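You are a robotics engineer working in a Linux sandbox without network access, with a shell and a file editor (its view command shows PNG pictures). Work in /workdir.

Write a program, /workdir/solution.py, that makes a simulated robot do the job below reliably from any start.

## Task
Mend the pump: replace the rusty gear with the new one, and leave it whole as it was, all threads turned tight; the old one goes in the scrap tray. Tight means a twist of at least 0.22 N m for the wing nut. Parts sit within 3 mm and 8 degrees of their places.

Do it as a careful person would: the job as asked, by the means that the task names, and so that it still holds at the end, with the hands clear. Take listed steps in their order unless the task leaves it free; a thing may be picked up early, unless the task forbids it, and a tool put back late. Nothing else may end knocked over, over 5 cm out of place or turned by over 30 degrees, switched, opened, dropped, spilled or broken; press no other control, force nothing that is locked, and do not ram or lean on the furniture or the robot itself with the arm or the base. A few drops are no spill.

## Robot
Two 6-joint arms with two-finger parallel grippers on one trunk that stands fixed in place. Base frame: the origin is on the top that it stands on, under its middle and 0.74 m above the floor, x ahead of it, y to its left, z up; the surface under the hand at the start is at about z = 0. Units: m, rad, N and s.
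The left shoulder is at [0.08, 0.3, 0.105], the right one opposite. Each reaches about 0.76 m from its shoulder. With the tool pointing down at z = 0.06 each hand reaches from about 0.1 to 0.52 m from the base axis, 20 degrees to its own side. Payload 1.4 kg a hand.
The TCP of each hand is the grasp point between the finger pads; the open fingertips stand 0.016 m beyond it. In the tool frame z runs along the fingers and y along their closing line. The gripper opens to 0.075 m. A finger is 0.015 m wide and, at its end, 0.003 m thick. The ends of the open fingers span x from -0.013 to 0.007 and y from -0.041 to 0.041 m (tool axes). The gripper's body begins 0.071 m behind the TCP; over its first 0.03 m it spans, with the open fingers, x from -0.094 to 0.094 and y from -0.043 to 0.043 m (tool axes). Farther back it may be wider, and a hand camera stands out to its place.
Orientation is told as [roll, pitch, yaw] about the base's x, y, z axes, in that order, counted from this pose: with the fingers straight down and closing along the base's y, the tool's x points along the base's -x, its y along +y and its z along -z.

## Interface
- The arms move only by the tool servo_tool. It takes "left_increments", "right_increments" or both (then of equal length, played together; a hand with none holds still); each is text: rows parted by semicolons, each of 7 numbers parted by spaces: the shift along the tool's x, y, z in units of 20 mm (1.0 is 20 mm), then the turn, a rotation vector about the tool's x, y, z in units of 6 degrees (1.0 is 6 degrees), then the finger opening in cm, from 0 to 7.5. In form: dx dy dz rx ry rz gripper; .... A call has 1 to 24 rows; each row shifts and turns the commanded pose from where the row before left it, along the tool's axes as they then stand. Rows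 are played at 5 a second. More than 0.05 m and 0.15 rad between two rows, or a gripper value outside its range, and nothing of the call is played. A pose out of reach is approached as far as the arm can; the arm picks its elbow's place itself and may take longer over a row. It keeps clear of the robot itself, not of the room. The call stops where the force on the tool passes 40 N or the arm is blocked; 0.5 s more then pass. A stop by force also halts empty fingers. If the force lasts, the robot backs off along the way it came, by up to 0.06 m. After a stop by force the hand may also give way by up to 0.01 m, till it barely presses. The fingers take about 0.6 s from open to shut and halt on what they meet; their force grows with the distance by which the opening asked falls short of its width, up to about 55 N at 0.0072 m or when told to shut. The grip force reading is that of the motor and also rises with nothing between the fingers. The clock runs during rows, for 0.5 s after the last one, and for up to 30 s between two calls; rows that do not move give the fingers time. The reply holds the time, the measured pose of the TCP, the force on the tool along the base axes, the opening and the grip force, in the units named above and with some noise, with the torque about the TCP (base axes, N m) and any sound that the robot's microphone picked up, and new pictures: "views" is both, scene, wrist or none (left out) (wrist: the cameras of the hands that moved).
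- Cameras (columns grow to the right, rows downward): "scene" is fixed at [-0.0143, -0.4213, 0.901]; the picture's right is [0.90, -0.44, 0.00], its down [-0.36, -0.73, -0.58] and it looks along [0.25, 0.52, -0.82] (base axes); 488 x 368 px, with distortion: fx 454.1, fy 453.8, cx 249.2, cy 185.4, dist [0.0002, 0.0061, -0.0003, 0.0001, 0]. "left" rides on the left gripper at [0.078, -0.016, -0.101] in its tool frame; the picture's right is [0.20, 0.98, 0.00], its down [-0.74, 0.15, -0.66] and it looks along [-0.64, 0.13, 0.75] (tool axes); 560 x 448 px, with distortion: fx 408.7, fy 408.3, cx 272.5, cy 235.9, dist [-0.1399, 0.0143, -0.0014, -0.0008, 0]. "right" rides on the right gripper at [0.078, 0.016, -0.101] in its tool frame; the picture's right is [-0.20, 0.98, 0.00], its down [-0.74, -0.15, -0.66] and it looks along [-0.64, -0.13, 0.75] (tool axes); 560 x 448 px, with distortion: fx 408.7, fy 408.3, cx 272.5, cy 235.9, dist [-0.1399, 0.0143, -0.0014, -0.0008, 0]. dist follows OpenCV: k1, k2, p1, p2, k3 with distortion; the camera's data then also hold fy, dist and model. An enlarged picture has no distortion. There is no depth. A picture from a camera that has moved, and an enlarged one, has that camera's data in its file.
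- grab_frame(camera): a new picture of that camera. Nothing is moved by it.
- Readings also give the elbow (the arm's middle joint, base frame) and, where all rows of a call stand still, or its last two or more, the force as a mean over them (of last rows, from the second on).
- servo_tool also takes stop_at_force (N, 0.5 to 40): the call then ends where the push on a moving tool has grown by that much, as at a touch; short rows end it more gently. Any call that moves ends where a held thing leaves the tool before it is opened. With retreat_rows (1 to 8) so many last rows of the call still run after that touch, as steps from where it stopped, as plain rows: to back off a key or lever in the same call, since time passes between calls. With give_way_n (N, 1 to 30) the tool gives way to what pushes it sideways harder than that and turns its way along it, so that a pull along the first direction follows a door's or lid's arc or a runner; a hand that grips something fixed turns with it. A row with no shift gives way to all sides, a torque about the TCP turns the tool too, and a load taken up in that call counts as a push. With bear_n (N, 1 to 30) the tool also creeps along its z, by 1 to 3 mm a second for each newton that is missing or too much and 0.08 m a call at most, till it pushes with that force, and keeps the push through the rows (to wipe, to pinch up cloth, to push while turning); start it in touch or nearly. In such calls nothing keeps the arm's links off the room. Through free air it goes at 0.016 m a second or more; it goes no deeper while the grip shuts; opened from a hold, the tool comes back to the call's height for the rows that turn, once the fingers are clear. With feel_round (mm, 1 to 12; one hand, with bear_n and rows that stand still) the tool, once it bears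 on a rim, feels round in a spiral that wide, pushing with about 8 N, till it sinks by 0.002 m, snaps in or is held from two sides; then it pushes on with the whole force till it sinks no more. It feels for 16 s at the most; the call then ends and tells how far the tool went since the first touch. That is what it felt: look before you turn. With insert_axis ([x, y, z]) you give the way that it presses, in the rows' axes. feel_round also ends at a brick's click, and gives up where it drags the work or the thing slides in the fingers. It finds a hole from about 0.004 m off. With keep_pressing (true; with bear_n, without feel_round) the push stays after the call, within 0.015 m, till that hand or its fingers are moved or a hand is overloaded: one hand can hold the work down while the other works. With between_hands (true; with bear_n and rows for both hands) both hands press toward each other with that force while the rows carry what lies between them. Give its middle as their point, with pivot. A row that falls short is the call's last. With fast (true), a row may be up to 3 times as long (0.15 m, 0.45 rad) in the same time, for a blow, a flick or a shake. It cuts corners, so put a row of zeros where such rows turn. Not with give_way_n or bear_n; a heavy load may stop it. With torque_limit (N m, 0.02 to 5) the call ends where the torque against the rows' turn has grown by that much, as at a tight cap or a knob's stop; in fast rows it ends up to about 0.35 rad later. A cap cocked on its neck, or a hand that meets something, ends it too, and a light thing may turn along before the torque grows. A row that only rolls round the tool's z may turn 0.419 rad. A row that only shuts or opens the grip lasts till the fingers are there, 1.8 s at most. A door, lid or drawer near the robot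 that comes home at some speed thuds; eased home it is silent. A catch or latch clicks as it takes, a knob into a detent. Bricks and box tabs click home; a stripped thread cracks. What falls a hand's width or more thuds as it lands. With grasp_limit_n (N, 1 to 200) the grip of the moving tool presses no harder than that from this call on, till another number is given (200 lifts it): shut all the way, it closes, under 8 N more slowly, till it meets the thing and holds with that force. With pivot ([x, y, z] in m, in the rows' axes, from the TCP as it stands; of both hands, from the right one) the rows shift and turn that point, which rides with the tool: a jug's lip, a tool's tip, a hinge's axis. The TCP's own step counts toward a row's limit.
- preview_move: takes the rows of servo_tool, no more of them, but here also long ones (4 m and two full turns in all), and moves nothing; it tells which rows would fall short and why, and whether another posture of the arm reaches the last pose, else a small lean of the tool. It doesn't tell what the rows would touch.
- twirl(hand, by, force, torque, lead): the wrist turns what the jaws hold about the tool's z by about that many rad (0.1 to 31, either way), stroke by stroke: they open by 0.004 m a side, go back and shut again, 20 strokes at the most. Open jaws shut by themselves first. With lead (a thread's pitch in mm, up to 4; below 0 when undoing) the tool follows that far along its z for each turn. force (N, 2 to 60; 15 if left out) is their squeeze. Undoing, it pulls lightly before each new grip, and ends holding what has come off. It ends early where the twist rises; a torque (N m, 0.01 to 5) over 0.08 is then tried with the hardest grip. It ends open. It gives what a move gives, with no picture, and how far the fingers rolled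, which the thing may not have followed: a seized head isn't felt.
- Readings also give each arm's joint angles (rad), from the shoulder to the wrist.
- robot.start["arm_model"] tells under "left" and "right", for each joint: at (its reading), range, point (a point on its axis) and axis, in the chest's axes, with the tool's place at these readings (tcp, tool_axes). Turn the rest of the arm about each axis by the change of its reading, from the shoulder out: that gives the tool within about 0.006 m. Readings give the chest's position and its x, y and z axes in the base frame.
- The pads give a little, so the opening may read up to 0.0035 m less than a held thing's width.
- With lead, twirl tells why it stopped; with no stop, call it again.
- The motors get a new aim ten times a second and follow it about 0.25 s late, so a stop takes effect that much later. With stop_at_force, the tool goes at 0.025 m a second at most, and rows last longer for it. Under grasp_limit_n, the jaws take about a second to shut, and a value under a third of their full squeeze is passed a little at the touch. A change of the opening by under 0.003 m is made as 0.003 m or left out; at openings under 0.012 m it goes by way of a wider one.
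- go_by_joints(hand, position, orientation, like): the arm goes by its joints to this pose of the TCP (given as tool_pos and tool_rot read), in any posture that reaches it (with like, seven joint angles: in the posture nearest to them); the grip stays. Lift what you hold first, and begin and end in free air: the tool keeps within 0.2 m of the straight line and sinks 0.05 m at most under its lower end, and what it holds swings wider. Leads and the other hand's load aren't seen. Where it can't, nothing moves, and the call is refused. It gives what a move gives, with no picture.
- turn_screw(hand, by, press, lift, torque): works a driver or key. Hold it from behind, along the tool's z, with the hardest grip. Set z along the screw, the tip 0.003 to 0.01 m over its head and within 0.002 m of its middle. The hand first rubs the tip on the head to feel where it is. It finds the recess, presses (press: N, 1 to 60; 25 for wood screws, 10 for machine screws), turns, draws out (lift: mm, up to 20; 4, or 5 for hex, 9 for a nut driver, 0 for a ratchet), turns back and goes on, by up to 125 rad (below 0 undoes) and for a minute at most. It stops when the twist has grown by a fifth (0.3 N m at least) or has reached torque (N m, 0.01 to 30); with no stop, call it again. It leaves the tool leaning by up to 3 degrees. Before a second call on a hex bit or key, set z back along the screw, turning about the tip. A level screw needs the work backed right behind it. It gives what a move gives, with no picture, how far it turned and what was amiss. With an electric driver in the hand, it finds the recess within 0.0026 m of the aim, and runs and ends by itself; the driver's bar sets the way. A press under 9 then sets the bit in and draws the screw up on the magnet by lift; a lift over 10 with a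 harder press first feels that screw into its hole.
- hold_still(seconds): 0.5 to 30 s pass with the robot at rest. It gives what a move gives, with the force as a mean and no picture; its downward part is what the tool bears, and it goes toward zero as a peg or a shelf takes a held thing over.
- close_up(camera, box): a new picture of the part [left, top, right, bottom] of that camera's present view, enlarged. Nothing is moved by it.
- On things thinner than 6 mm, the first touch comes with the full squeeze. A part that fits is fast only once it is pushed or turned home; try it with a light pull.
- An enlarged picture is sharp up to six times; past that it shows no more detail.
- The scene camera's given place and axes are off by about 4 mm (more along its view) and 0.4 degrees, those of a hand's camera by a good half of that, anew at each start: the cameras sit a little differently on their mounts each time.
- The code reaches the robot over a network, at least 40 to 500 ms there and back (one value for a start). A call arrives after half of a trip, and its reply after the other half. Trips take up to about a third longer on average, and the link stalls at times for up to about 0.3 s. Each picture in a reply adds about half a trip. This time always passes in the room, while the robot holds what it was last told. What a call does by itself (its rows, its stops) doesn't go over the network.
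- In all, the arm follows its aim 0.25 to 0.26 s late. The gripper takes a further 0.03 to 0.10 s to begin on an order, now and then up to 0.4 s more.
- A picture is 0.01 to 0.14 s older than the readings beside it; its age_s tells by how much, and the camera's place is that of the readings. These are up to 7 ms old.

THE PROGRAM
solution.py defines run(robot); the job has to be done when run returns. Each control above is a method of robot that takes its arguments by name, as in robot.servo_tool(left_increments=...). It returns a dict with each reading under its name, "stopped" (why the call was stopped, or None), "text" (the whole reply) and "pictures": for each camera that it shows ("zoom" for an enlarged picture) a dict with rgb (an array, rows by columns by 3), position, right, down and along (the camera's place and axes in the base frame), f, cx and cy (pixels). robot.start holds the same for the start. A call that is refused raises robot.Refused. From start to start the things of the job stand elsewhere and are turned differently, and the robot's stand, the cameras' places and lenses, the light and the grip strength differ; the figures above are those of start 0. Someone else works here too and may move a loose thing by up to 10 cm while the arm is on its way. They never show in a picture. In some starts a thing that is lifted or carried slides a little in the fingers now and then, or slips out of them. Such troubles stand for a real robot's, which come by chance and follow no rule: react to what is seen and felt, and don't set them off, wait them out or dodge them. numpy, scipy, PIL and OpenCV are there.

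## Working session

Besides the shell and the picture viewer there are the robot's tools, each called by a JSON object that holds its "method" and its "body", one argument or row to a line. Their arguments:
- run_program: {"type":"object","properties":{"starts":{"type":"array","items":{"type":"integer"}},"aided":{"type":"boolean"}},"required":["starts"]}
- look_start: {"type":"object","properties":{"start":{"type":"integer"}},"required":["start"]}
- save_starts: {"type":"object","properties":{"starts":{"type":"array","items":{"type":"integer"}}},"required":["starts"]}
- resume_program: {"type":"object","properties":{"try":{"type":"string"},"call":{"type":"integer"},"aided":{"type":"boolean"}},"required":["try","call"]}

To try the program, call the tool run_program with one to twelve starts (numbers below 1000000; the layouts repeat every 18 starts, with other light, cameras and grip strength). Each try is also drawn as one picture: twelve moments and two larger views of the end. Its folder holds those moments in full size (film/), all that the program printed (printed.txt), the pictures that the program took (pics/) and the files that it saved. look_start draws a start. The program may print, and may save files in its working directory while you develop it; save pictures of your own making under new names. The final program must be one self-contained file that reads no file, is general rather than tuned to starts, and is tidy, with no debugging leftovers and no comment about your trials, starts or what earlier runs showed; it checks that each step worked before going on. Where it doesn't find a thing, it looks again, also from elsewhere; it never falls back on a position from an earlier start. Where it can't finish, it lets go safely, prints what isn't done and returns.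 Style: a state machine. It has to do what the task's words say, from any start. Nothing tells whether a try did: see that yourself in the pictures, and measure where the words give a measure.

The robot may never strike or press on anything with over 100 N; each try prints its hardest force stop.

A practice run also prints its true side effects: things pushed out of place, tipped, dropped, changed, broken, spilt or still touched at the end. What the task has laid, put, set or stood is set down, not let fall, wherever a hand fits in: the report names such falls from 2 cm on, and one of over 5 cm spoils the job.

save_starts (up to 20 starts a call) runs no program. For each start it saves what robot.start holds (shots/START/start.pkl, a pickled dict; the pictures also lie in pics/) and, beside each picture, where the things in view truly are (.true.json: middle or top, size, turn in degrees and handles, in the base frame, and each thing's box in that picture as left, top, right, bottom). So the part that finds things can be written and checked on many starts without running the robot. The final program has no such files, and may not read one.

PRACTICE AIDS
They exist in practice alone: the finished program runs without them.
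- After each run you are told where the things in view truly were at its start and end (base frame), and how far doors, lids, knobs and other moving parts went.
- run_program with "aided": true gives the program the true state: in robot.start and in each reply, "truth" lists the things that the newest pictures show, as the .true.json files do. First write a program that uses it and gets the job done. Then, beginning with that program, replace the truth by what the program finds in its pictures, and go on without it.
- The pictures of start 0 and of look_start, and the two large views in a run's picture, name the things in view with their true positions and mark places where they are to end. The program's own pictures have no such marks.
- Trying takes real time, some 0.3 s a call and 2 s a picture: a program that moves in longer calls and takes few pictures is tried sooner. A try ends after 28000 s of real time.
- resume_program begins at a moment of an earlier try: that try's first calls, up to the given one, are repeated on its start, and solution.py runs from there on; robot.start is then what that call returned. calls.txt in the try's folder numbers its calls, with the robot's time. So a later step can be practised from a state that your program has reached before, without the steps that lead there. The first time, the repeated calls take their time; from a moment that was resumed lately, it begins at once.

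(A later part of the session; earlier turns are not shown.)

```bash
cd /workdir; ls; wc -l src/*; cat src/h_job.py
```

```text
__pycache__
dev
pics
runs
shots
solution.py
src
src_bak1
src_bak2
src_bak3
src_bak4
src_bak5
src_bak6
start0
tmp
   119 src/a_geom.py
   267 src/b_fit.py
   148 src/c_models.py
    79 src/d_arm.py
   251 src/e_hand.py
   334 src/f_things.py
   426 src/g_bench.py
   580 src/h_job.py
  2204 total
# ---------------------------------------------------------------- the job

OUTLOOKS = [(45, 0.22, 0.26, 88, 24), (-15, 0.22, 0.21, 88, 12), (15, 0.18, 0.2, -22, 12), (-30, 0.18, 0.2, -66, 12),
            (-45, 0.14, 0.2, -88, 24)]
SEARCHES = [[(0, 0), (0, 60), (0, -60)], [(0.09, 100), (0.09, -100), (-0.1, 0)]]
PARKED = (30, 0.17, 0.18, 0, 5)
THREAD, TIGHT = 7.5 * MM, 0.34


class Setback(Exception):
    """A step did not work; the text says how."""


class NoWay(Setback):
    """A hand can't get to a pose, and has not moved."""


def screwed(pose, angle):
    """A nut's pose after it is turned so far on its thread."""
    return pose @ flat(0, 0, PITCH * angle / (2 * np.pi), angle)


class Job:
    """The state machine. A state is a method that does one step, checks it and returns the next state."""

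    def __init__(self, robot):
        self.robot = robot
        self.hands = [Hand(robot, side) for side in ('right', 'left')]
        self.bench = Bench(self.hands)
        self.move = self.push = self.part = self.hand = self.sought = None
        self.setbacks, self.in_a_row = collections.Counter(), 0
        self.given_up, self.last_tries = False, 4

    def run(self):
        state, budget = self.survey, 400
        while state:
            budget -= 1
            self.given_up |= budget < 0
            try:
                state = state()
            except (Setback, self.robot.Refused) as setback:
                state = self.weigh(setback)

    def weigh(self, setback):
        """The state that follows a setback."""
        print(f'{self.part.name if self.part else "pump"}: {setback}')
        self.setbacks[self.part] += 1
        self.in_a_row += 1
        self.given_up |= self.in_a_row > 11 or self.setbacks[self.part] > 20
        if self.given_up:
            self.last_tries -= 1
            if self.last_tries < 0:
                return self.abandon if self.last_tries == -1 else self.report
        return self.recover

    # ---- motions and looks

    @property
    def holding(self):
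        return self.part is not None and self.part.place == 'hand'

    def gripped(self):
        return abs(self.hand.width - self.move.hold.thickness + MM) < 3.5 * MM

    def check(self, stopped=None):
        """After a motion: it ran to its end, and a part that was in the hand still is."""
        if self.holding:
            self.part.pose = self.hand.pose @ inv(self.move.grip)
            if not self.gripped():
                raise Setback('it slipped out of the fingers')
        if stopped:
            raise Setback(stopped)

    def swing(self, hand, posture, look=True):
        """Go between postures that lie high over the table."""
        hand.regain()
        self.check(hand.play([(angles, 0) for angles in hand.sweep(hand.aimed, posture)], look))

    def travel(self, hand, pose, opening=None, look=True):
        """Go clear of everything to a pose, or as near to it as the arm reaches."""
        hand.regain()
        relief, width, steps = self.bench.relief(), round(hand.width + 2 * MM, 3), []
        if opening is not None and abs(opening - hand.width) > 3 * MM:
            swept, rise = apply(hand.goal, hand_shell(width, opening)), 0.0
            while relief.clearance(swept + UP * rise) < 4 * MM and rise < 60 * MM:
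                rise += 10 * MM
            if rise:
                self.check(hand.move(shifted(hand.goal, UP * rise), stride=10 * MM))
            width, steps = opening + 2 * MM, [(None, opening)] * 2
        points = hand_shell(width)
        if self.holding and hand is self.hand:
            points = np.vstack([points, apply(inv(self.move.grip), self.part.shell)])
        end = hand.within_reach(pose)
        way = end is not None and Route(hand, relief, points).rows(hand.angles_for(end))
        if not way:
            raise NoWay('the hand has no clear way')
        self.check(hand.play(steps + [(angles, opening) for angles in way], look))

    def park(self, hand):
        if norm(hand.aimed - hand.posture(*PARKED)) > 0.15:
            self.travel(hand, hand.pose_at(hand.posture(*PARKED)), 0, look=False)

    def park_other(self):
        self.park(*(hand for hand in self.hands if hand is not self.hand))

    def scene(self):
        return View(self.robot.grab_frame(camera='scene')['pictures']['scene'])

    def look_round(self):
        """Both hands look over the table and at the pump. Gives their views."""
        pump, shots, seen = self.bench.pump, [], 0
        for hand in self.hands:
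            outward = np.sign(hand.chain.base[1]) / DEG
            self.swing(hand, hand.posture(hand.chain.bearing(hand.read[:3, 3]) * outward, 0.22, 0.19, 0, 11), look=False)
            for outlook in OUTLOOKS:
                self.swing(hand, hand.posture(*outlook))
                shots.append((hand, hand.snapshot()))
            if pump.pose is None:
                found = pump.seek([hand.view(shot) for hand, shot in shots], [], doubt=spread((15, 15, 10), (4, 4, 8)))
                pump.pose = None if found is None else pump.resting(found)
            if pump.pose is not None:
                bearing, reach = hand.chain.bearing(pump.pose[:3, 3]) * outward, norm(pump.pose[:3, 3] - hand.chain.base)
                for aside, back, *rest in ((0, 0.06, 0.2, 0, 15), (8, 0.04, 0.19, -50, 20), (-8, 0.04, 0.19, 50, 20),
                                           (0, 0.1, 0.17, 0, 5)):
                    posture = hand.posture(bearing + aside, min(reach - back, 0.33), *rest)
                    if hand.chain.slack(posture) > 0:
                        self.swing(hand, posture)
                        seen += self.bench.sight(hand)
                        shots.append((hand, hand.snapshot()))
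            self.swing(hand, hand.withdrawn(hand.aimed, 0.18, 0.18), look=False)
            self.swing(hand, hand.posture(*PARKED), look=False)
        if seen < 2:
            raise Setback('the hands do not see the pump')
        views = [hand.view(shot) for hand, shot in shots]
        for view in views:
            self.bench.note_table(view)
        return views

    def sight(self):
        seen = self.bench.sight(self.hand)
        self.check()
        return seen

    def regard(self, span):
        """Look at the part of the move where it should be, and set its pose right; tells whether it is there."""
        part, bench, before = self.part, self.bench, self.part.pose
        if part.place == 'pump':
            if not self.sight() and span > 10 * MM:
                raise Setback('the hand does not see the pump')
            fit = bench.spot_on_pump(part, self.hand.view())
            if fit.holds:
                rise, angle = (fit.pose - before)[2, 3], wrap(yaw_of(fit.pose) - yaw_of(before), part.period or 1)
                part.pose = before @ flat(0, 0, rise * (abs(rise) > 2.5 * MM), angle * part.spins)
        else:
            reversible = lies(before) if part is bench.new else part is bench.cover and not lies(before)
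            turns = [0] + [-12, 12] * bool(part.period or lies(before)) + [180] * (reversible and span > 10 * MM)
            fit = part.spot(self.hand.view(), before, bench.bodies(part), span, np.multiply(turns, DEG))
            part.pose = fit.pose if fit.holds else before
        if part.round and not lies(part.pose):
            self.move.grip = flat(0, 0, 0, yaw_of(inv(part.pose) @ before)) @ self.move.grip
        return fit.holds

    def regard_in_hand(self):
        """Measure how the part sits between the fingers, where it may have slid."""
        part, move, hand = self.part, self.move, self.hand
        view, pose, axes = hand.view(), hand.pose @ inv(move.grip), hand.pose[:3, :3]
        model, others, pivot = part.model_at(pose), self.bench.bodies(part), apply(move.grip, move.hold.touch)
        spin = spread(0, (0, 0, 6 * part.spins), pose[:3, :3])
        snug = max((refine(view, model, pose @ flat(0, 0, 0, angle * DEG), spread((1, 0.4, 1), (0.5, 0.8, 0.5), axes) + spin,
                           pivot, others, (6, 4, 2.5, 2.5)) for angle in ((0, -14, 14) if part.spins else (0,))),
                   key=lambda fit: fit.score)
        tipped = [nudged(snug.pose, np.r_[0, 0, 0, axes[:, 1] * angle * DEG], apply(snug.pose, pivot)) for angle in range(-16, 17, 4)]
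        starts = sorted((slide(view, model, start, 10 * MM, others, pivot, axes.T[[0, 2]]) for start in tipped), key=lambda found: -found[1])
        loose = max((refine(view, model, start, spread((4, 0.4, 4), (0.5, 8, 0.5), axes) + spin, pivot, others, prior=snug.pose)
                     for start, _ in starts[:2]), key=lambda fit: fit.score)
        fit = loose if loose.score > snug.score + 0.07 else snug
        if fit.holds:
            move.grip = inv(fit.pose) @ hand.pose
        self.check()

    def rise(self, height, force=10):
        """Draw straight up, as far as the arm reaches; tells whether nothing held it back."""
        end = self.hand.within_reach(shifted(self.hand.goal, UP * height), inward=0)
        return end is not None and self.hand.press(end, force) < 6 * MM

    def let_go(self):
        """Open the fingers and lift them off the part."""
        hand, part = self.hand, self.part
        hand.bear(0)
        hand.grip(max(self.move.hold.opening, hand.width))
        top = apply(part.pose, part.shell)[:, 2].max() if part.pose is not None else 30 * MM
        height = np.clip(top + 12 * MM - apply(hand.pose, hand_shell(WIDE))[:, 2].min(), 25 * MM, 95 * MM)
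        end = hand.within_reach(shifted(hand.goal, UP * height))
        self.check(end is not None and hand.move(end, stride=8 * MM, look=True))

    # ---- turning a nut

    def swivel(self):
        """How far the hand is turned from the middle of its stroke."""
        return wrap(heading(self.hand.goal) - self.hand.chain.bearing(self.part.pose[:3, 3]))

    def stroke(self, end, stride, push=0.0, rest=0, **options):
        """Turn the held nut till the hand is swivelled so far; tells whether the twist stopped it."""
        nut, hand, start = self.part, self.hand, self.swivel()
        angles = np.linspace(0, end - start, int(abs(end - start) / stride) + 2)[1:]
        steps = hand.steps(shifted(screwed(nut.pose, angle), -UP * push) @ self.move.grip for angle in angles)
        stopped = hand.play(steps + [(None, None)] * rest, **options)
        nut.pose = screwed(nut.pose, self.swivel() - start)
        if (stopped and 'torque' not in stopped) or not self.gripped():
            raise Setback(stopped or 'the fingers lost their hold')
        return bool(stopped)

    def regrip(self, way, look=False):
        """Let go of the nut, swivel the hand by half a turn and take hold again."""
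        nut, hand, move = self.part, self.hand, self.move
        poses = [nut.pose @ flat(0, 0, 0, way * angle) @ move.grip for angle in np.linspace(0, np.pi, 10)[1:]]
        steps = [(None, move.hold.opening)] * 2 + hand.steps(poses)
        nut.pose = nut.pose @ flat(0, 0, 0, np.pi)
        if look:
            self.check(hand.play(steps, look, fast=True))
            self.sight()
            hand.settle(poses[-1], 1.2 * MM)
        self.check(hand.play(([] if look else steps + [(None, None)]) + [(None, move.hold.shut)] * 2, fast=True))
        if not self.gripped():
            raise Setback('the fingers missed it')

    def comes_off(self):
        """Try the held nut with a light pull; if it stays, stop pulling."""
        hand, here, low = self.hand, self.hand.goal, self.hand.pose[2, 3]
        hand.press(shifted(here, UP * 10 * MM), 4)
        if not self.gripped():
            raise Setback('the fingers lost their hold')
        if hand.pose[2, 3] - low > 6 * MM:
            return True
        self.check(hand.move(here))
        return False

    # ---- the states

    def survey(self):
        """Find the pump, set the arms right by it, and see what else is on the table."""
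        bench = self.bench
        scene = self.scene()
        found = bench.pump.seek([scene], [])
        bench.pump.pose = None if found is None or self.setbacks[None] % 2 else bench.pump.resting(found)
        views = self.look_round()
        for part in (bench.old, *bench.stack):
            part.pose = bench.seat(part)
        bench.find_leaflet([scene, self.scene()])
        for thing in (bench.tray, bench.new):
            bench.find(thing, views)
        return self.choose

    def steps_left(self):
        """What is still to be done, in order: each a part and where it is to go."""
        bench, steps = self.bench, []
        if bench.old.place == 'pump':
            if bench.new.pose is not None and lies(bench.new.pose):
                steps.append((bench.new, 'pump'))
            steps += [(part, 'table') for part in reversed(bench.stack) if part.place == 'pump']
        if bench.old.place != 'tray':
            steps.append((bench.old, 'tray'))
        for part in (bench.new, *bench.stack):
            if part.place != 'pump':
                steps.append((part, 'pump'))
            elif part in bench.nuts and part not in bench.tight:
                steps.append((part, 'tight'))
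            elif bench.proud(part):
                steps.append((part, 'table'))
        return steps

    def choose(self):
        """Plan the next move."""
        steps, bench = self.steps_left(), self.bench
        if self.given_up or not steps:
            return self.finish
        self.part, place = steps[0]
        for thing in bench.parts + [bench.tray] * (bench.old.place != 'tray'):
            if thing.pose is None:
                self.part, self.sought = self.part if thing is bench.tray else thing, thing
                return self.search
        errands = [(part, place if part is self.part else 'table') for part in bench.strays()] + steps[:1]
        move = next(filter(None, itertools.starmap(bench.plan, errands)), None) or bench.make_room(self.part)
        if (move is None or len(self.part.foiled) > 2) and self.part.place == 'table':
            self.push = bench.plan_shove(self.part)
            if self.push:
                self.move, self.hand = None, self.push[0]
                return self.shove
        if move is None:
            self.move = None
            raise Setback('no hand can move it')
        self.move, self.part, self.hand = move, move.part, move.hand
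        return self.approach

    def search(self):
        """Look for something that is not where it was: round that place first, then everywhere."""
        thing, bench, hand, views = self.sought, self.bench, self.hand, []
        found = self.carry if self.holding else self.choose
        places = [np.r_[pose[:2, 3], 35 * MM] for pose in thing.failures[::-max(len(thing.failures) - 1, 1)]]
        for place, looks in itertools.product(places[:1] + [other for other in places[1:] if norm(other - places[0]) > 0.06], SEARCHES):
            self.park_other()
            bearing = hand.chain.bearing(place)
            for beyond, yaw in looks:
                with contextlib.suppress(NoWay):
                    pose = hand.facing(place + about_z(bearing) @ (beyond, 0, 0), bearing + yaw * DEG, 0.145)
                    self.travel(hand, pose, None if self.holding else 0)
                    self.sight()
                    views.append(hand.view())
            if views and bench.find(thing, views):
                return found
        if self.holding:
            self.move.place = 'table'
            return self.carry
        for hand in self.hands:
            self.park(hand)
        if bench.find(thing, self.look_round()) or bench.find(thing, [self.scene()]):
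            return found
        self.in_a_row, thing.failures = self.in_a_row + 3, []
        raise Setback(f'the {thing.name} is nowhere to be seen')

    def miss(self, thing):
        """Note that a thing is not where it was thought to be."""
        thing.lose()
        raise Setback(f'the {thing.name} is not where it was')

    def shove(self):
        """Push a part that can't be gripped where it lies out on to open table."""
        part, (hand, start, way) = self.part, self.push
        self.park_other()
        self.travel(hand, shifted(start, UP * 30 * MM), 0)
        self.sight()
        hand.settle(shifted(start, UP * 30 * MM), 1.5 * MM)
        if hand.press(start, 6) < 5 * MM:
            hand.settle(start, MM)
            part.pose = shifted(part.pose, way - unit(way) * hand.press(shifted(start, way), 9))
            hand.move(shifted(hand.goal, -unit(way) * 12 * MM))
        self.rise(35 * MM)
        part.pose, part.foiled = shifted(part.pose, UP * 20 * MM), []
        part.lose()
        raise Setback('it had to be pushed')

    def approach(self):
        """Bring the open hand over the part, looking at it on the way."""
        part, move, planned = self.part, self.move, self.part.pose
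        self.park_other()
        for span in [11 * MM] if part.place == 'pump' else [22 * MM, 11 * MM]:
            pose = shifted(part.pose @ move.grip, UP * 30 * MM)
            if span > 20 * MM:
                touch = apply(part.pose @ move.grip, move.hold.touch)
                pose = self.hand.facing(touch, heading(pose), max(apply(part.pose, part.shell)[:, 2].max() - touch[2] + 0.05, 0.095))
            self.travel(self.hand, pose, move.hold.opening)
            must_show = self.setbacks[part] if part.place == 'pump' else span > 20 * MM or not lies(planned)
            if not self.regard(span) and must_show:
                self.miss(part)
            if norm((part.pose - planned)[:3, 3]) > 12 * MM or ((lies(planned) or not part.round) and norm(gap(planned, part.pose)[3:]) > 1):
                return self.choose
        return self.take

    def take(self):
        """Go down round the part and shut the fingers on it."""
        part, move, hand = self.part, self.move, self.hand
        above = hand.within_reach(shifted(part.pose @ move.grip, UP * 30 * MM))
        if above is not None:
            hand.settle(above, 1.5 * MM)
        if hand.press(part.pose @ move.grip, 8) > 7 * MM:
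            raise Setback('the fingers met something on the way down')
        hand.settle(part.pose @ move.grip, 1.5 * MM)
        if not self.regard(6 * MM) and part.place != 'pump' and not self.in_a_row and not lies(part.pose):
            raise Setback('it is not seen between the fingers')
        hand.settle(part.pose @ move.grip)
        if move.hold.grounded:
            hand.press(shifted(hand.goal, -UP * 12 * MM), 4)
            hand.move(shifted(hand.goal, -UP * 2 * MM))
        self.check(hand.grip(move.hold.shut))
        if not self.gripped():
            raise Setback('the fingers missed it')
        if part.place == 'pump' and part in self.bench.nuts:
            return self.tighten if move.place == 'tight' else self.unscrew
        if part is self.bench.old and part.place == 'pump':
            self.bench.mesh = yaw_of(part.pose)
        move.grip = move.hold.squared(inv(part.pose) @ hand.pose)
        return self.lift

    def unscrew(self):
        nut = self.part
        for count in range(20):
            if self.swivel() < np.pi / 2:
                self.stroke(np.pi / 2, 0.3 if count > 1 else 0.135, fast=count > 1)
            if (nut.pose - nut.seat)[2, 3] > THREAD - 0.3 * PITCH and self.comes_off():
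                nut.pose = self.hand.pose @ inv(self.move.grip)
                return self.lift
            self.regrip(-1, look=count == 0)
        raise Setback('it does not come off')

    def lift(self):
        part = self.part
        clear = self.bench.way_out(self.move, part.pose, part.place)[-1]
        part.place = 'hand'
        self.bench.tight.discard(part)
        self.hand.bear(part.sag)
        self.check(self.hand.move(clear, stride=4 * MM, look=True))
        self.regard_in_hand()
        return self.carry

    def carry(self):
        """Bring the part over where it is to go."""
        part, move, hand, bench = self.part, self.move, self.hand, self.bench
        if move.place == 'tray' and bench.tray.pose is None:
            self.sought = bench.tray
            return self.search
        relief = bench.relief(part)
        if self.given_up or not bench.aim(move, relief):
            move.place = 'table'
            if not bench.aim(move, relief):
                raise Setback('there is no room to put it down')
        over = bench.way_out(move, move.goal, move.place)[-1]
        if move.place == 'pump' and part in (bench.plate, bench.cover):
            across = bench.pump.pose[:3, 1]
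            self.travel(hand, shifted(over, across * np.sign(across @ (hand.chain.base - over[:3, 3])) * 75 * MM))
            if not self.sight():
                raise Setback('the hand does not see the pump')
        self.travel(hand, over)
        if move.place == 'tray':
            fit = bench.tray.spot(hand.view(), bench.tray.resting(bench.tray.pose), bench.bodies(bench.tray), 20 * MM)
            if not fit.holds:
                self.miss(bench.tray)
            moved, bench.tray.pose = norm((fit.pose - bench.tray.pose)[:3, 3]), fit.pose
            if moved > 8 * MM:
                return self.carry
        return self.insert if move.place == 'pump' else self.set_down

    def set_down(self):
        part, move, hand = self.part, self.move, self.hand
        facing = heading(move.goal @ move.grip)
        self.regard_in_hand()
        move.goal = frame(move.goal[:3, 3], about_z(facing - heading(move.goal @ move.grip)) @ move.goal[:3, :3])
        hand.settle(shifted(move.goal, UP * 25 * MM) @ move.grip, 2 * MM)
        short = hand.press(shifted(move.goal, -UP * 12 * MM) @ move.grip, 4)
        self.check()
        if short > 20 * MM:
            self.bench.free &= ~near(move.goal[:3, 3], 30 * MM)
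            raise Setback('something is in the way of putting it down')
        return self.release

    def line_up(self, height):
        """Hold the part true over its seat, at that height."""
        part, move, hand = self.part, self.move, self.hand
        for _ in range(2):
            self.sight()
            self.regard_in_hand()
            if part is self.bench.new:
                move.goal = frame(move.goal[:3, 3], about_z(self.bench.meshing(yaw_of(move.goal))))
            pose = shifted(move.goal, UP * (height - move.goal[2, 3])) @ move.grip
            eased = hand.within_reach(pose, 10, 0, ROOM / 2)
            hand.settle(pose if eased is None else eased, 0.6 * MM, 4)
        self.check()

    def work_in(self):
        """The part bears on a rim or a tooth: twist it or feel round till it sinks."""
        part, hand = self.part, self.hand
        if part is self.bench.new:
            here, centre, high = hand.goal, part.pose[:3, 3], part.pose[2, 3]
            self.check(hand.play(hand.steps(nudged(here, np.r_[-UP * 5 * MM, UP * 18 * DEG * np.sin(phase)], centre)
                                            for phase in np.linspace(0, 2 * np.pi, 23))))
            if high - part.pose[2, 3] > 3 * MM:
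                return
        hand.grip(None, bear_n=10, feel_round=5, insert_axis=[float(x) for x in -hand.aim[2, :3]])
        self.check()

    def insert(self):
        """Lower the part on to its seat."""
        part, move, hand = self.part, self.move, self.hand
        self.line_up(part.entry + 6 * MM)
        if part in self.bench.nuts:
            return self.start_thread
        for _ in range(4):
            short = hand.press(shifted(move.goal, -UP * 6 * MM) @ move.grip, 6)
            self.check()
            if short < 9 * MM:
                return self.release
            self.work_in()
        raise Setback('it does not go down to its seat')

    def start_thread(self):
        """Set the nut on its stud, and turn it under a light push till it holds."""
        nut, move, hand = self.part, self.move, self.hand
        hand.press(shifted(move.goal, UP * (THREAD - 5 * MM)) @ move.grip, 4)
        self.check()
        if self.setbacks[nut] % 2:
            self.work_in()
        rest = flat(*move.goal[:2, 3], move.goal[2, 3] + THREAD, yaw_of(move.goal))
        move.grip = shifted(move.grip, UP * (nut.pose - rest)[2, 3])
        nut.pose = rest
        self.stroke(-np.pi / 2, 0.135, push=4 * MM)
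        threaded = nut.pose
        hand.relax()
        if self.comes_off():
            raise Setback('the thread did not take')
        move.goal = threaded
        return self.release

    def tighten(self):
        """Run the nut down, then turn on in small steps till the twist exceeds that of the idle strokes by enough."""
        nut, hand, idle = self.part, self.hand, [0.07]
        for count in range(44):
            close = (nut.pose - nut.seat)[2, 3] < 2 * PITCH
            if self.swivel() <= -1.4:
                self.regrip(1, look=count < 2)
            elif self.stroke(-np.pi / 2, 0.135 if close else 0.3, fast=not close, torque_limit=0.15 if close else 0.25):
                twists = [0.0]
                while self.swivel() > -105 * DEG and len(twists) < 18:
                    self.stroke(self.swivel() - 3 * DEG, 0.1, rest=3)
                    twists.append(hand.torque[2])
                    if np.mean(twists[-2:]) > min(np.median(idle), 0.15) + TIGHT:
                        self.bench.tight.add(nut)
                        self.move.goal = frame(self.bench.seat(nut)[:3, 3], nut.pose[:3, :3])
                        return self.release
            else:
                idle.append(hand.torque[2])
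        raise Setback('it does not come tight')

    def release(self):
        """Let go of the part where it rests, and see that it stays there."""
        part, move, hand = self.part, self.move, self.hand
        hand.bear(0)
        hand.relax()
        self.check()
        on_pump = move.place in ('pump', 'tight')
        part.pose, part.place = (move.goal, 'pump') if on_pump else (part.resting(part.pose), move.place)
        self.let_go()
        hidden = part.place == 'table' and tilt_of(hand.pose) < 145 * DEG
        if not (self.regard(10 * MM) or hidden or (part.place == 'tray' and self.bench.shows_scrap(hand.view()))):
            self.miss(part)
        self.in_a_row, part.failures, part.foiled = 0, [], []
        return self.choose

    def recover(self):
        """Get clear after a setback, and go on from how things stand."""
        if self.part is None:
            return self.report if self.given_up else self.survey
        part = self.part
        if self.holding and not self.gripped():
            part.lose()
        if self.holding:
            on_pump = self.move.place == 'pump' and norm((part.pose - self.bench.seat(part))[:2, 3]) < 10 * MM
            self.rise(max((part.clear + 3 * MM if on_pump else 50 * MM) - part.pose[2, 3], 3 * MM))
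            self.check()
            if self.setbacks[part] % 3 == 2:
                self.move.place = 'table'
            return self.carry
        if self.move is not None and self.move.part is part:
            self.let_go()
            if part.place == 'table' and part.pose is not None:
                part.foiled.append(part.pose @ self.move.grip)
        if part.place == 'table' and part.pose is not None and self.in_a_row % 2 == 0:
            part.lose()
        return self.choose

    def abandon(self):
        """Nothing else works: lower what is held on to whatever lies under it, and let go."""
        if self.holding:
            self.hand.press(shifted(self.hand.goal, -UP * (self.part.pose[2, 3] + 5 * MM)), 4)
            self.hand.relax()
            self.part.place = 'table'
        if self.move is not None:
            self.let_go()
        return self.report

    def finish(self):
        for hand in self.hands:
            self.park(hand)
        return self.report

    def report(self):
        left = [f'{part.name} {"tight" if place == "tight" else "to the " + place}' for part, place in self.steps_left()]
        print('Not done: ' + ', '.join(left) if left else 'The pump is mended, and the rusty gear is in the scrap tray.')


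def run(robot):
    Job(robot).run()
```

```bash
cd /workdir; cp -r src src_bak7; cat dev/ed.py; cat dev/mk.sh; cat src/a_geom.py src/b_fit.py
```

```text
def sub(p,*pairs):
    p='/workdir/src/'+p if '/' not in p else p
    s=open(p).read()
    for a,b in pairs:
        assert a in s,(p,a)
        s=s.replace(a,b)
    open(p,'w').write(s)
def cut(p,a,b,new):
    p='/workdir/src/'+p if '/' not in p else p
    s=open(p).read(); i=s.index(a); j=s.index(b,i); open(p,'w').write(s[:i]+new+s[j:])
#!/bin/sh
cd /workdir; cat src/[a-y]_*.py dev/dbg.py "$@" > solution.py; python3 -m py_compile solution.py
"""Mend the pump: strip it, swap the rusty gear for the new one, build it up and tighten the wing nuts.

The arms' readings are several millimetres and degrees off, so every step is measured in the hand's
camera: solid models of the pump, the parts and the fingers are fitted to the edges in its pictures.
"""
import collections
import contextlib
import copy
import functools
import itertools

import cv2
import numpy as np
from scipy.sparse.csgraph import dijkstra
from scipy.spatial.distance import cdist
from scipy.spatial.transform import Rotation

MM = 0.001
DEG = np.pi / 180
UP = np.array([0.0, 0.0, 1.0])
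FINGERS_DOWN = np.diag([-1.0, 1.0, -1.0])


# ---------------------------------------------------------------- geometry

def unit(v):
    v = np.asarray(v, float)
    return v / (np.linalg.norm(v, axis=-1, keepdims=True) + 1e-12)


def norm(v):
    return float(np.linalg.norm(v))


def wrap(angle, period=2 * np.pi):
    return (angle + period / 2) % period - period / 2


def turn(vector):
    """Rotation matrix of a rotation vector."""
    return cv2.Rodrigues(np.asarray(vector, float))[0]


def turn_vector(R):
    return Rotation.from_matrix(R).as_rotvec()


def about_z(angle):
    return turn(UP * angle)


def about_x(angle):
    return turn((angle, 0, 0))


def about_y(angle):
    return turn((0, angle, 0))


def swing(a, b):
    """The smallest rotation that takes direction a to direction b."""
    axis = np.cross(a, b)
    return turn(unit(axis) * np.arctan2(norm(axis), np.dot(a, b)))


def frame(position=(0, 0, 0), R=np.eye(3)):
    T = np.eye(4)
    T[:3, :3], T[:3, 3] = R, position
    return T


def flat(x, y, z=0.0, yaw=0.0):
    return frame((x, y, z), about_z(yaw))


def inv(T):
    return frame(-T[:3, :3].T @ T[:3, 3], T[:3, :3].T)


def apply(T, points):
    return np.asarray(points, float) @ T[:3, :3].T + T[:3, 3]


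def shifted(T, shift):
    return frame(T[:3, 3] + shift, T[:3, :3])


def nudged(T, step, pivot):
    """T turned by step[3:] about the pivot and shifted by step[:3], all in the outer frame."""
    R = turn(step[3:])
    return frame(R @ (T[:3, 3] - pivot) + pivot + step[:3], R @ T[:3, :3])


def gap(A, B):
    """Shift and rotation vector that lead from pose A to pose B."""
    return np.r_[B[:3, 3] - A[:3, 3], turn_vector(B[:3, :3] @ A[:3, :3].T)]


def blend(A, B, share):
    return nudged(A, gap(A, B) * share, A[:3, 3])


def yaw_of(T):
    return float(np.arctan2(T[1, 0], T[0, 0]))


def tilt_of(T):
    return float(np.arccos(np.clip(T[2, 2], -1, 1)))


def lies(T):
    return tilt_of(T) > 30 * DEG


def heading(tool):
    """Which way a hand faces: the turn of its closing line about the vertical."""
    return float(np.arctan2(-tool[0, 1], tool[1, 1]))


# ---------------------------------------------------------------- pictures and model fitting

class View:
    """One picture with its camera. pose is the camera's place as believed; hidden marks the robot's pixels."""

    def __init__(self, picture):
        self.rgb = np.ascontiguousarray(picture['rgb'])
        self.height, self.width = self.rgb.shape[:2]
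        self.f = np.array([picture['f'], picture.get('fy', picture['f'])], float)
        self.centre = np.array([picture['cx'], picture['cy']], float) - 0.5
        self.dist = np.array(picture.get('dist', np.zeros(5)), float)
        u, _, v = np.linalg.svd(np.array([picture[k] for k in ('right', 'down', 'along')], float).T)
        self.pose = frame(picture['position'], u @ v)
        self.hidden = np.zeros((self.height, self.width), bool)
        self.smoothed = {}

    def pixels(self, points):
        """Pixels of points that are given in the camera's own frame."""
        depth = np.maximum(points[..., 2], 1e-3)
        x, y = np.clip(points[..., 0] / depth, -1.3, 1.3), np.clip(points[..., 1] / depth, -1.3, 1.3)
        k1, k2, p1, p2, k3 = self.dist
        r = x * x + y * y
        bent = np.stack([x * k + 2 * p1 * x * y + p2 * (r + 2 * x * x),
                         y * k + p1 * (r + 2 * y * y) + 2 * p2 * x * y], -1)
        return bent * self.f + self.centre

    def project(self, points):
        return self.pixels(apply(inv(self.pose), points))

    def rays(self, pixels):
        """The unit rays through pixels, in the camera's own frame."""
        xy = cv2.undistortPoints(((pixels - self.centre) / self.f).reshape(-1, 1, 2), np.eye(3), self.dist)[:, 0]
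        return unit(np.c_[xy, np.ones(len(xy))])

    def shows(self, pixels, margin=2):
        u, v = np.moveaxis(np.round(pixels).astype(int), -1, 0)
        inside = (u >= margin) & (v >= margin) & (u < self.width - margin) & (v < self.height - margin)
        return inside & ~self.hidden[np.clip(v, 0, self.height - 1), np.clip(u, 0, self.width - 1)]

    def sample(self, pixels, blur):
        if blur not in self.smoothed:
            self.smoothed[blur] = cv2.GaussianBlur(tone(self.rgb), (0, 0), blur)
        rows = np.asarray(pixels, np.float32).reshape(-1, pixels.shape[-2], 2)
        values = cv2.remap(self.smoothed[blur], rows, None, cv2.INTER_LINEAR, borderMode=cv2.BORDER_REPLICATE)
        return values.reshape(pixels.shape[:-1] + (3,))


def tone(rgb):
    """Brightness and two colour differences, on a log scale so that lighting and colour casts only add."""
    mix = np.array([[0.33, 0.9, 0.4], [0.34, -0.9, 0.4], [0.33, 0.0, -0.8]], np.float32)
    return np.log(np.asarray(rgb, np.float32) + 25) @ mix


class Prism:
    """A convex outline drawn out from z0 to z1 (or tapered to an upper one), with the colours of its top and sides.

    weight: how much its edges count. stress: how much brightness and colour count in telling them.
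    mirrors: its sides take on the colour of what is under it; the given one is that over the table.
    """

    def __init__(self, outline, z0, z1, top, side=None, upper=None, place=np.eye(4), weight=1.0, stress=(1, 1, 1),
                 mirrors=False, spacing=1.6 * MM):
        self.low, self.high = (apply(place, np.c_[corners, np.full(len(corners), z)])
                               for corners, z in ((outline, z0), (outline if upper is None else upper, z1)))
        sides, axis = np.roll(self.low, -1, 0) - self.low, place[:3, 2]
        self.normals = np.vstack([unit(np.cross(sides, self.high - self.low)), axis, -axis])
        self.offsets = (self.normals * np.vstack([self.low, self.high[0], self.low[0]])).sum(1)
        self.middle = (self.low.mean(0) + self.high.mean(0)) / 2
        self.radius = np.linalg.norm(np.vstack([self.low, self.high]) - self.middle, axis=1).max()
        self.tones = tone([top, top if side is None else side])
        self.weight, self.stress, self.mirrors, self.spacing = weight, stress, mirrors, spacing
        ends = np.r_[0, np.cumsum(np.linalg.norm(sides, axis=1))]
        count = max(int(ends[-1] / spacing), 8)
        steps = np.interp((np.arange(count) + 0.5) * ends[-1] / count, ends, np.arange(len(ends)))
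        self.rim_side, share = steps.astype(int), (steps % 1)[:, None]
        self.rims = [end[self.rim_side] * (1 - share) + np.roll(end, -1, 0)[self.rim_side] * share
                     for end in (self.high, self.low)]
        self.rim_ways = unit(sides)[self.rim_side]

    def moved(self, T):
        other = copy.copy(self)
        other.low, other.high, other.middle = apply(T, self.low), apply(T, self.high), apply(T, self.middle)
        other.rims, other.rim_ways = [apply(T, rim) for rim in self.rims], self.rim_ways @ T[:3, :3].T
        other.normals = self.normals @ T[:3, :3].T
        other.offsets = self.offsets + other.normals @ T[:3, 3]
        return other

    def clearance(self, points):
        """About how far each point lies outside; below 0 within."""
        return (points @ self.normals.T - self.offsets).max(-1)

    def edges(self, eye):
        """Points and directions of the edges that can show from the eye."""
        facing = self.normals @ eye > self.offsets
        points, ways = [], []
        for rim, end_faces in zip(self.rims, facing[-2:]):
            keep = facing[self.rim_side] | end_faces
            points.append(rim[keep])
            ways.append(self.rim_ways[keep])
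        for i in np.flatnonzero(facing[:-2] != np.roll(facing[:-2], 1)):
            way = self.high[i] - self.low[i]
            count = int(norm(way) / self.spacing)
            points.append(self.low[i] + np.outer((np.arange(count) + 0.5) / max(count, 1), way))
            ways.append(np.tile(unit(way), (count, 1)))
        return np.vstack(points), np.vstack(ways)

    def hit(self, eye, rays):
        """Distance along each unit ray to the prism (inf where it misses) and the face that is hit."""
        distance, face = np.full(len(rays), np.inf), np.zeros(len(rays), int)
        to_middle = self.middle - eye
        near = np.flatnonzero((rays @ to_middle) ** 2 > to_middle @ to_middle - self.radius ** 2)
        if len(near):
            slope = rays[near] @ self.normals.T
            t = (self.offsets - self.normals @ eye) / np.where(np.abs(slope) < 1e-12, 1e-12, slope)
            entries = np.where(slope < 0, t, -np.inf)
            enter, leave = entries.max(1), np.where(slope >= 0, t, np.inf).min(1)
            distance[near] = np.where((enter < leave) & (enter > 0), enter, np.inf)
            face[near] = entries.argmax(1)
        return distance, face


def cast(view, bodies, rays):
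    """For rays in the camera's frame: the distance and tone of what each meets, and which face of the last body."""
    distance, tones, face = np.full(len(rays), np.inf), np.tile(tone(TABLE), (len(rays), 1)), None
    for model, pose in bodies:
        camera, face, behind = inv(pose) @ view.pose, np.full(len(rays), -2), tones.copy()
        local = rays @ camera[:3, :3].T
        for number, prism in enumerate(model):
            t, struck = prism.hit(camera[:3, 3], local)
            nearer = np.flatnonzero(t < distance)
            if len(nearer):
                steep = (prism.normals @ pose[2, :3] < 0.75)[struck[nearer]].astype(int)
                distance[nearer], face[nearer], tones[nearer] = t[nearer], 2 * number + steep, prism.tones[steep]
                if prism.mirrors:
                    tones[nearer] += (behind[nearer] - tone(TABLE)) * steep[:, None]
    return distance, tones, face


class Outline:
    """The visible edges of a model in a view, each with the change of tone that is expected across it."""

    def __init__(self, view, model, pose, others=(), most=700, clip=True):
        self.view = view
        to_camera = inv(view.pose) @ pose
        eye = inv(to_camera)[:3, 3]
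        found = [prism.edges(eye) for prism in model]
        owner = np.concatenate([np.full(len(p), i) for i, (p, _) in enumerate(found)])
        points, ways = (np.vstack(x) for x in zip(*found))
        weight = np.array([prism.weight for prism in model])[owner]
        seen = apply(to_camera, points)
        keep = np.flatnonzero((weight > 0) & (seen[:, 2] > 0.02) & (view.shows(view.pixels(seen)) | (not clip)))
        if len(keep) > 2 * most:
            keep = keep[np.linspace(0, len(keep) - 1, 2 * most).astype(int)]
        owner, points, ways, weight, seen = owner[keep], points[keep], ways[keep], weight[keep], seen[keep]
        rays = unit(seen)
        across = unit(np.cross(rays, ways @ to_camera[:3, :3].T)) * 1.2 / view.f[0]
        sides = unit(np.vstack([rays - across, rays + across]))
        distance, tones, face = (np.stack(np.split(x, 2)) for x in cast(view, [*others, (model, pose)], sides))
        depth = np.linalg.norm(seen, axis=1)
        own, in_front = face // 2 == owner, distance < depth - 1.5 * MM - 4 * depth / view.f[0]
        keep = (face[0] != face[1]) & own.any(0) & (own | ~in_front).all(0)
        stress = np.array([prism.stress for prism in model])[owner]
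        change = (tones[1] - tones[0]) * stress
        strength = np.linalg.norm(change, axis=1)
        keep = np.flatnonzero(keep & (strength > 0.1))
        if len(keep) > most:
            keep = keep[np.linspace(0, len(keep) - 1, most).astype(int)]
        self.points, self.change, self.stress = points[keep], unit(change[keep]), stress[keep]; self.owner = owner[keep]
        self.weight = weight[keep] * np.clip(strength[keep] / 0.5, 0.4, 1)
        self.normals = unit(view.pixels(rays[keep] + across[keep]) - view.pixels(rays[keep]))

    def __len__(self):
        return len(self.points)

    def at(self, pose):
        return self.view.project(apply(pose, self.points))

    def response(self, pixels, blur):
        """How well the picture shows the expected edge at pixels (edges x tries x 2): -1 to 1."""
        step = self.normals[:, None] * max(blur, 1.0) * 1.2
        seen = (self.view.sample(pixels + step, blur) - self.view.sample(pixels - step, blur)) * self.stress[:, None]
        like = (seen * self.change[:, None]).sum(-1)
        return like / (np.linalg.norm(seen, axis=-1) + 0.2) * self.view.shows(pixels), like

    def scores(self, poses, blur):
        """Mean edge response for each of these poses, all near the one that the outline was made for."""
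        if not len(self):
            return np.zeros(len(poses))
        moves = inv(self.view.pose) @ np.asarray(poses)
        seen = np.einsum('kij,nj->nki', moves[:, :3, :3], self.points) + moves[:, :3, 3]
        return self.weight @ self.response(self.view.pixels(seen), blur)[0] / self.weight.sum()

    def matches(self, pose, reach):
        """For each edge the offset along its normal to the best edge in the picture, and a weight."""
        offsets = np.linspace(-reach, reach, 2 * min(int(2 * reach), 14) + 1)
        pixels = self.at(pose)[:, None] + offsets[None, :, None] * self.normals[:, None]
        quality, like = self.response(pixels, 0.8 if reach < 8 else 1.6)
        merit = np.maximum(quality, 0) * np.sqrt(np.maximum(like, 0))
        best = (merit * np.exp(-0.5 * (offsets / reach) ** 2)).argmax(1)
        rows, inner = np.arange(len(best)), np.clip(best, 1, len(offsets) - 2)
        a, b, c = like[rows, inner - 1], like[rows, inner], like[rows, inner + 1]
        fine = np.clip((a - c) / np.minimum(2 * (a - 2 * b + c), -1e-6), -1, 1)
        weight = np.clip(quality[rows, best] * 2 - 0.2, 0, 1) * (best == inner) * self.weight
        return offsets[inner] + fine * (offsets[1] - offsets[0]), weight


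class Fit:
    """A fitted pose with its mean edge response, its number of edge points and its covariance.

    holds: whether it bears out a thing that was expected there.
    """

    def __init__(self, pose, score, edges, information):
        self.pose, self.score, self.edges, self.doubt = pose, score, edges, np.linalg.inv(information)
        self.evidence = (score - 0.25) * edges
        self.holds = self.evidence > 0 and edges >= 30


def spread(shift, angle, axes=np.eye(3)):
    """A covariance of shift and turn from their standard errors (mm and degrees) along these axes."""
    scaled = np.kron(np.eye(2), axes) * np.r_[np.ones(3) * shift * MM, np.ones(3) * angle * DEG]
    return scaled @ scaled.T


def refine(view, model, pose, doubt, pivot=(0, 0, 0), others=(), reaches=(10, 6, 4, 2.5), prior=None):
    """Pull a model onto the picture's edges. doubt: the prior's covariance of shift and turn (base axes)."""
    prior = pose if prior is None else prior
    stiffness = np.linalg.inv(doubt)
    information, outline = stiffness, None
    for reach in reaches:
        outline = Outline(view, model, pose, others)
        if len(outline) < 8:
            return Fit(pose, 0.0, len(outline), stiffness)
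        offsets, trust = outline.matches(pose, reach)
        targets = outline.at(pose) + offsets[:, None] * outline.normals
        for _ in range(4):
            centre, here = apply(pose, pivot), outline.at(pose)
            miss = ((targets - here) * outline.normals).sum(1)
            slopes = np.stack([((outline.at(nudged(pose, step, centre)) - here) * outline.normals).sum(1)
                               for step in np.eye(6) * 1e-5], 1) / 1e-5
            weight = trust / (1 + (miss / (0.3 * reach)) ** 2) ** 2 / max(0.35 * reach, 2.0) ** 2
            information = slopes.T @ (slopes * weight[:, None]) + stiffness
            back = np.r_[apply(prior, pivot) - centre, gap(pose, prior)[3:]]
            pose = nudged(pose, np.linalg.solve(information, slopes.T @ (weight * miss) + stiffness @ back), centre)
    return Fit(pose, float(outline.scores([pose], 0.8)[0]), len(outline), information)


def slide(view, model, pose, span, others=(), pivot=(0, 0, 0), axes=None):
    """The best place for a model within span of its pose, sought across the line of sight or along two axes."""
    centre = apply(pose, pivot)
    sight = centre - view.pose[:3, 3]
    if axes is None:
        first = unit(np.cross(view.pose[:3, 1], sight))
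        axes = np.array([first, unit(np.cross(sight, first))])
    pixel = norm(sight) / view.f[0]
    step = max(span / 9, 1.5 * pixel)
    ticks = np.arange(-int(span / step), int(span / step) + 1) * step
    shifts = np.stack(np.meshgrid(ticks, ticks), -1).reshape(-1, 2) @ axes
    poses = np.tile(pose, (len(shifts), 1, 1))
    poses[:, :3, 3] += shifts
    blur = float(np.clip(np.round(0.7 * step / pixel), 1, 5))
    scores = Outline(view, model, pose, others, most=260, clip=False).scores(poses, blur)
    best = int(np.argmax(scores))
    return poses[best], float(scores[best])
```

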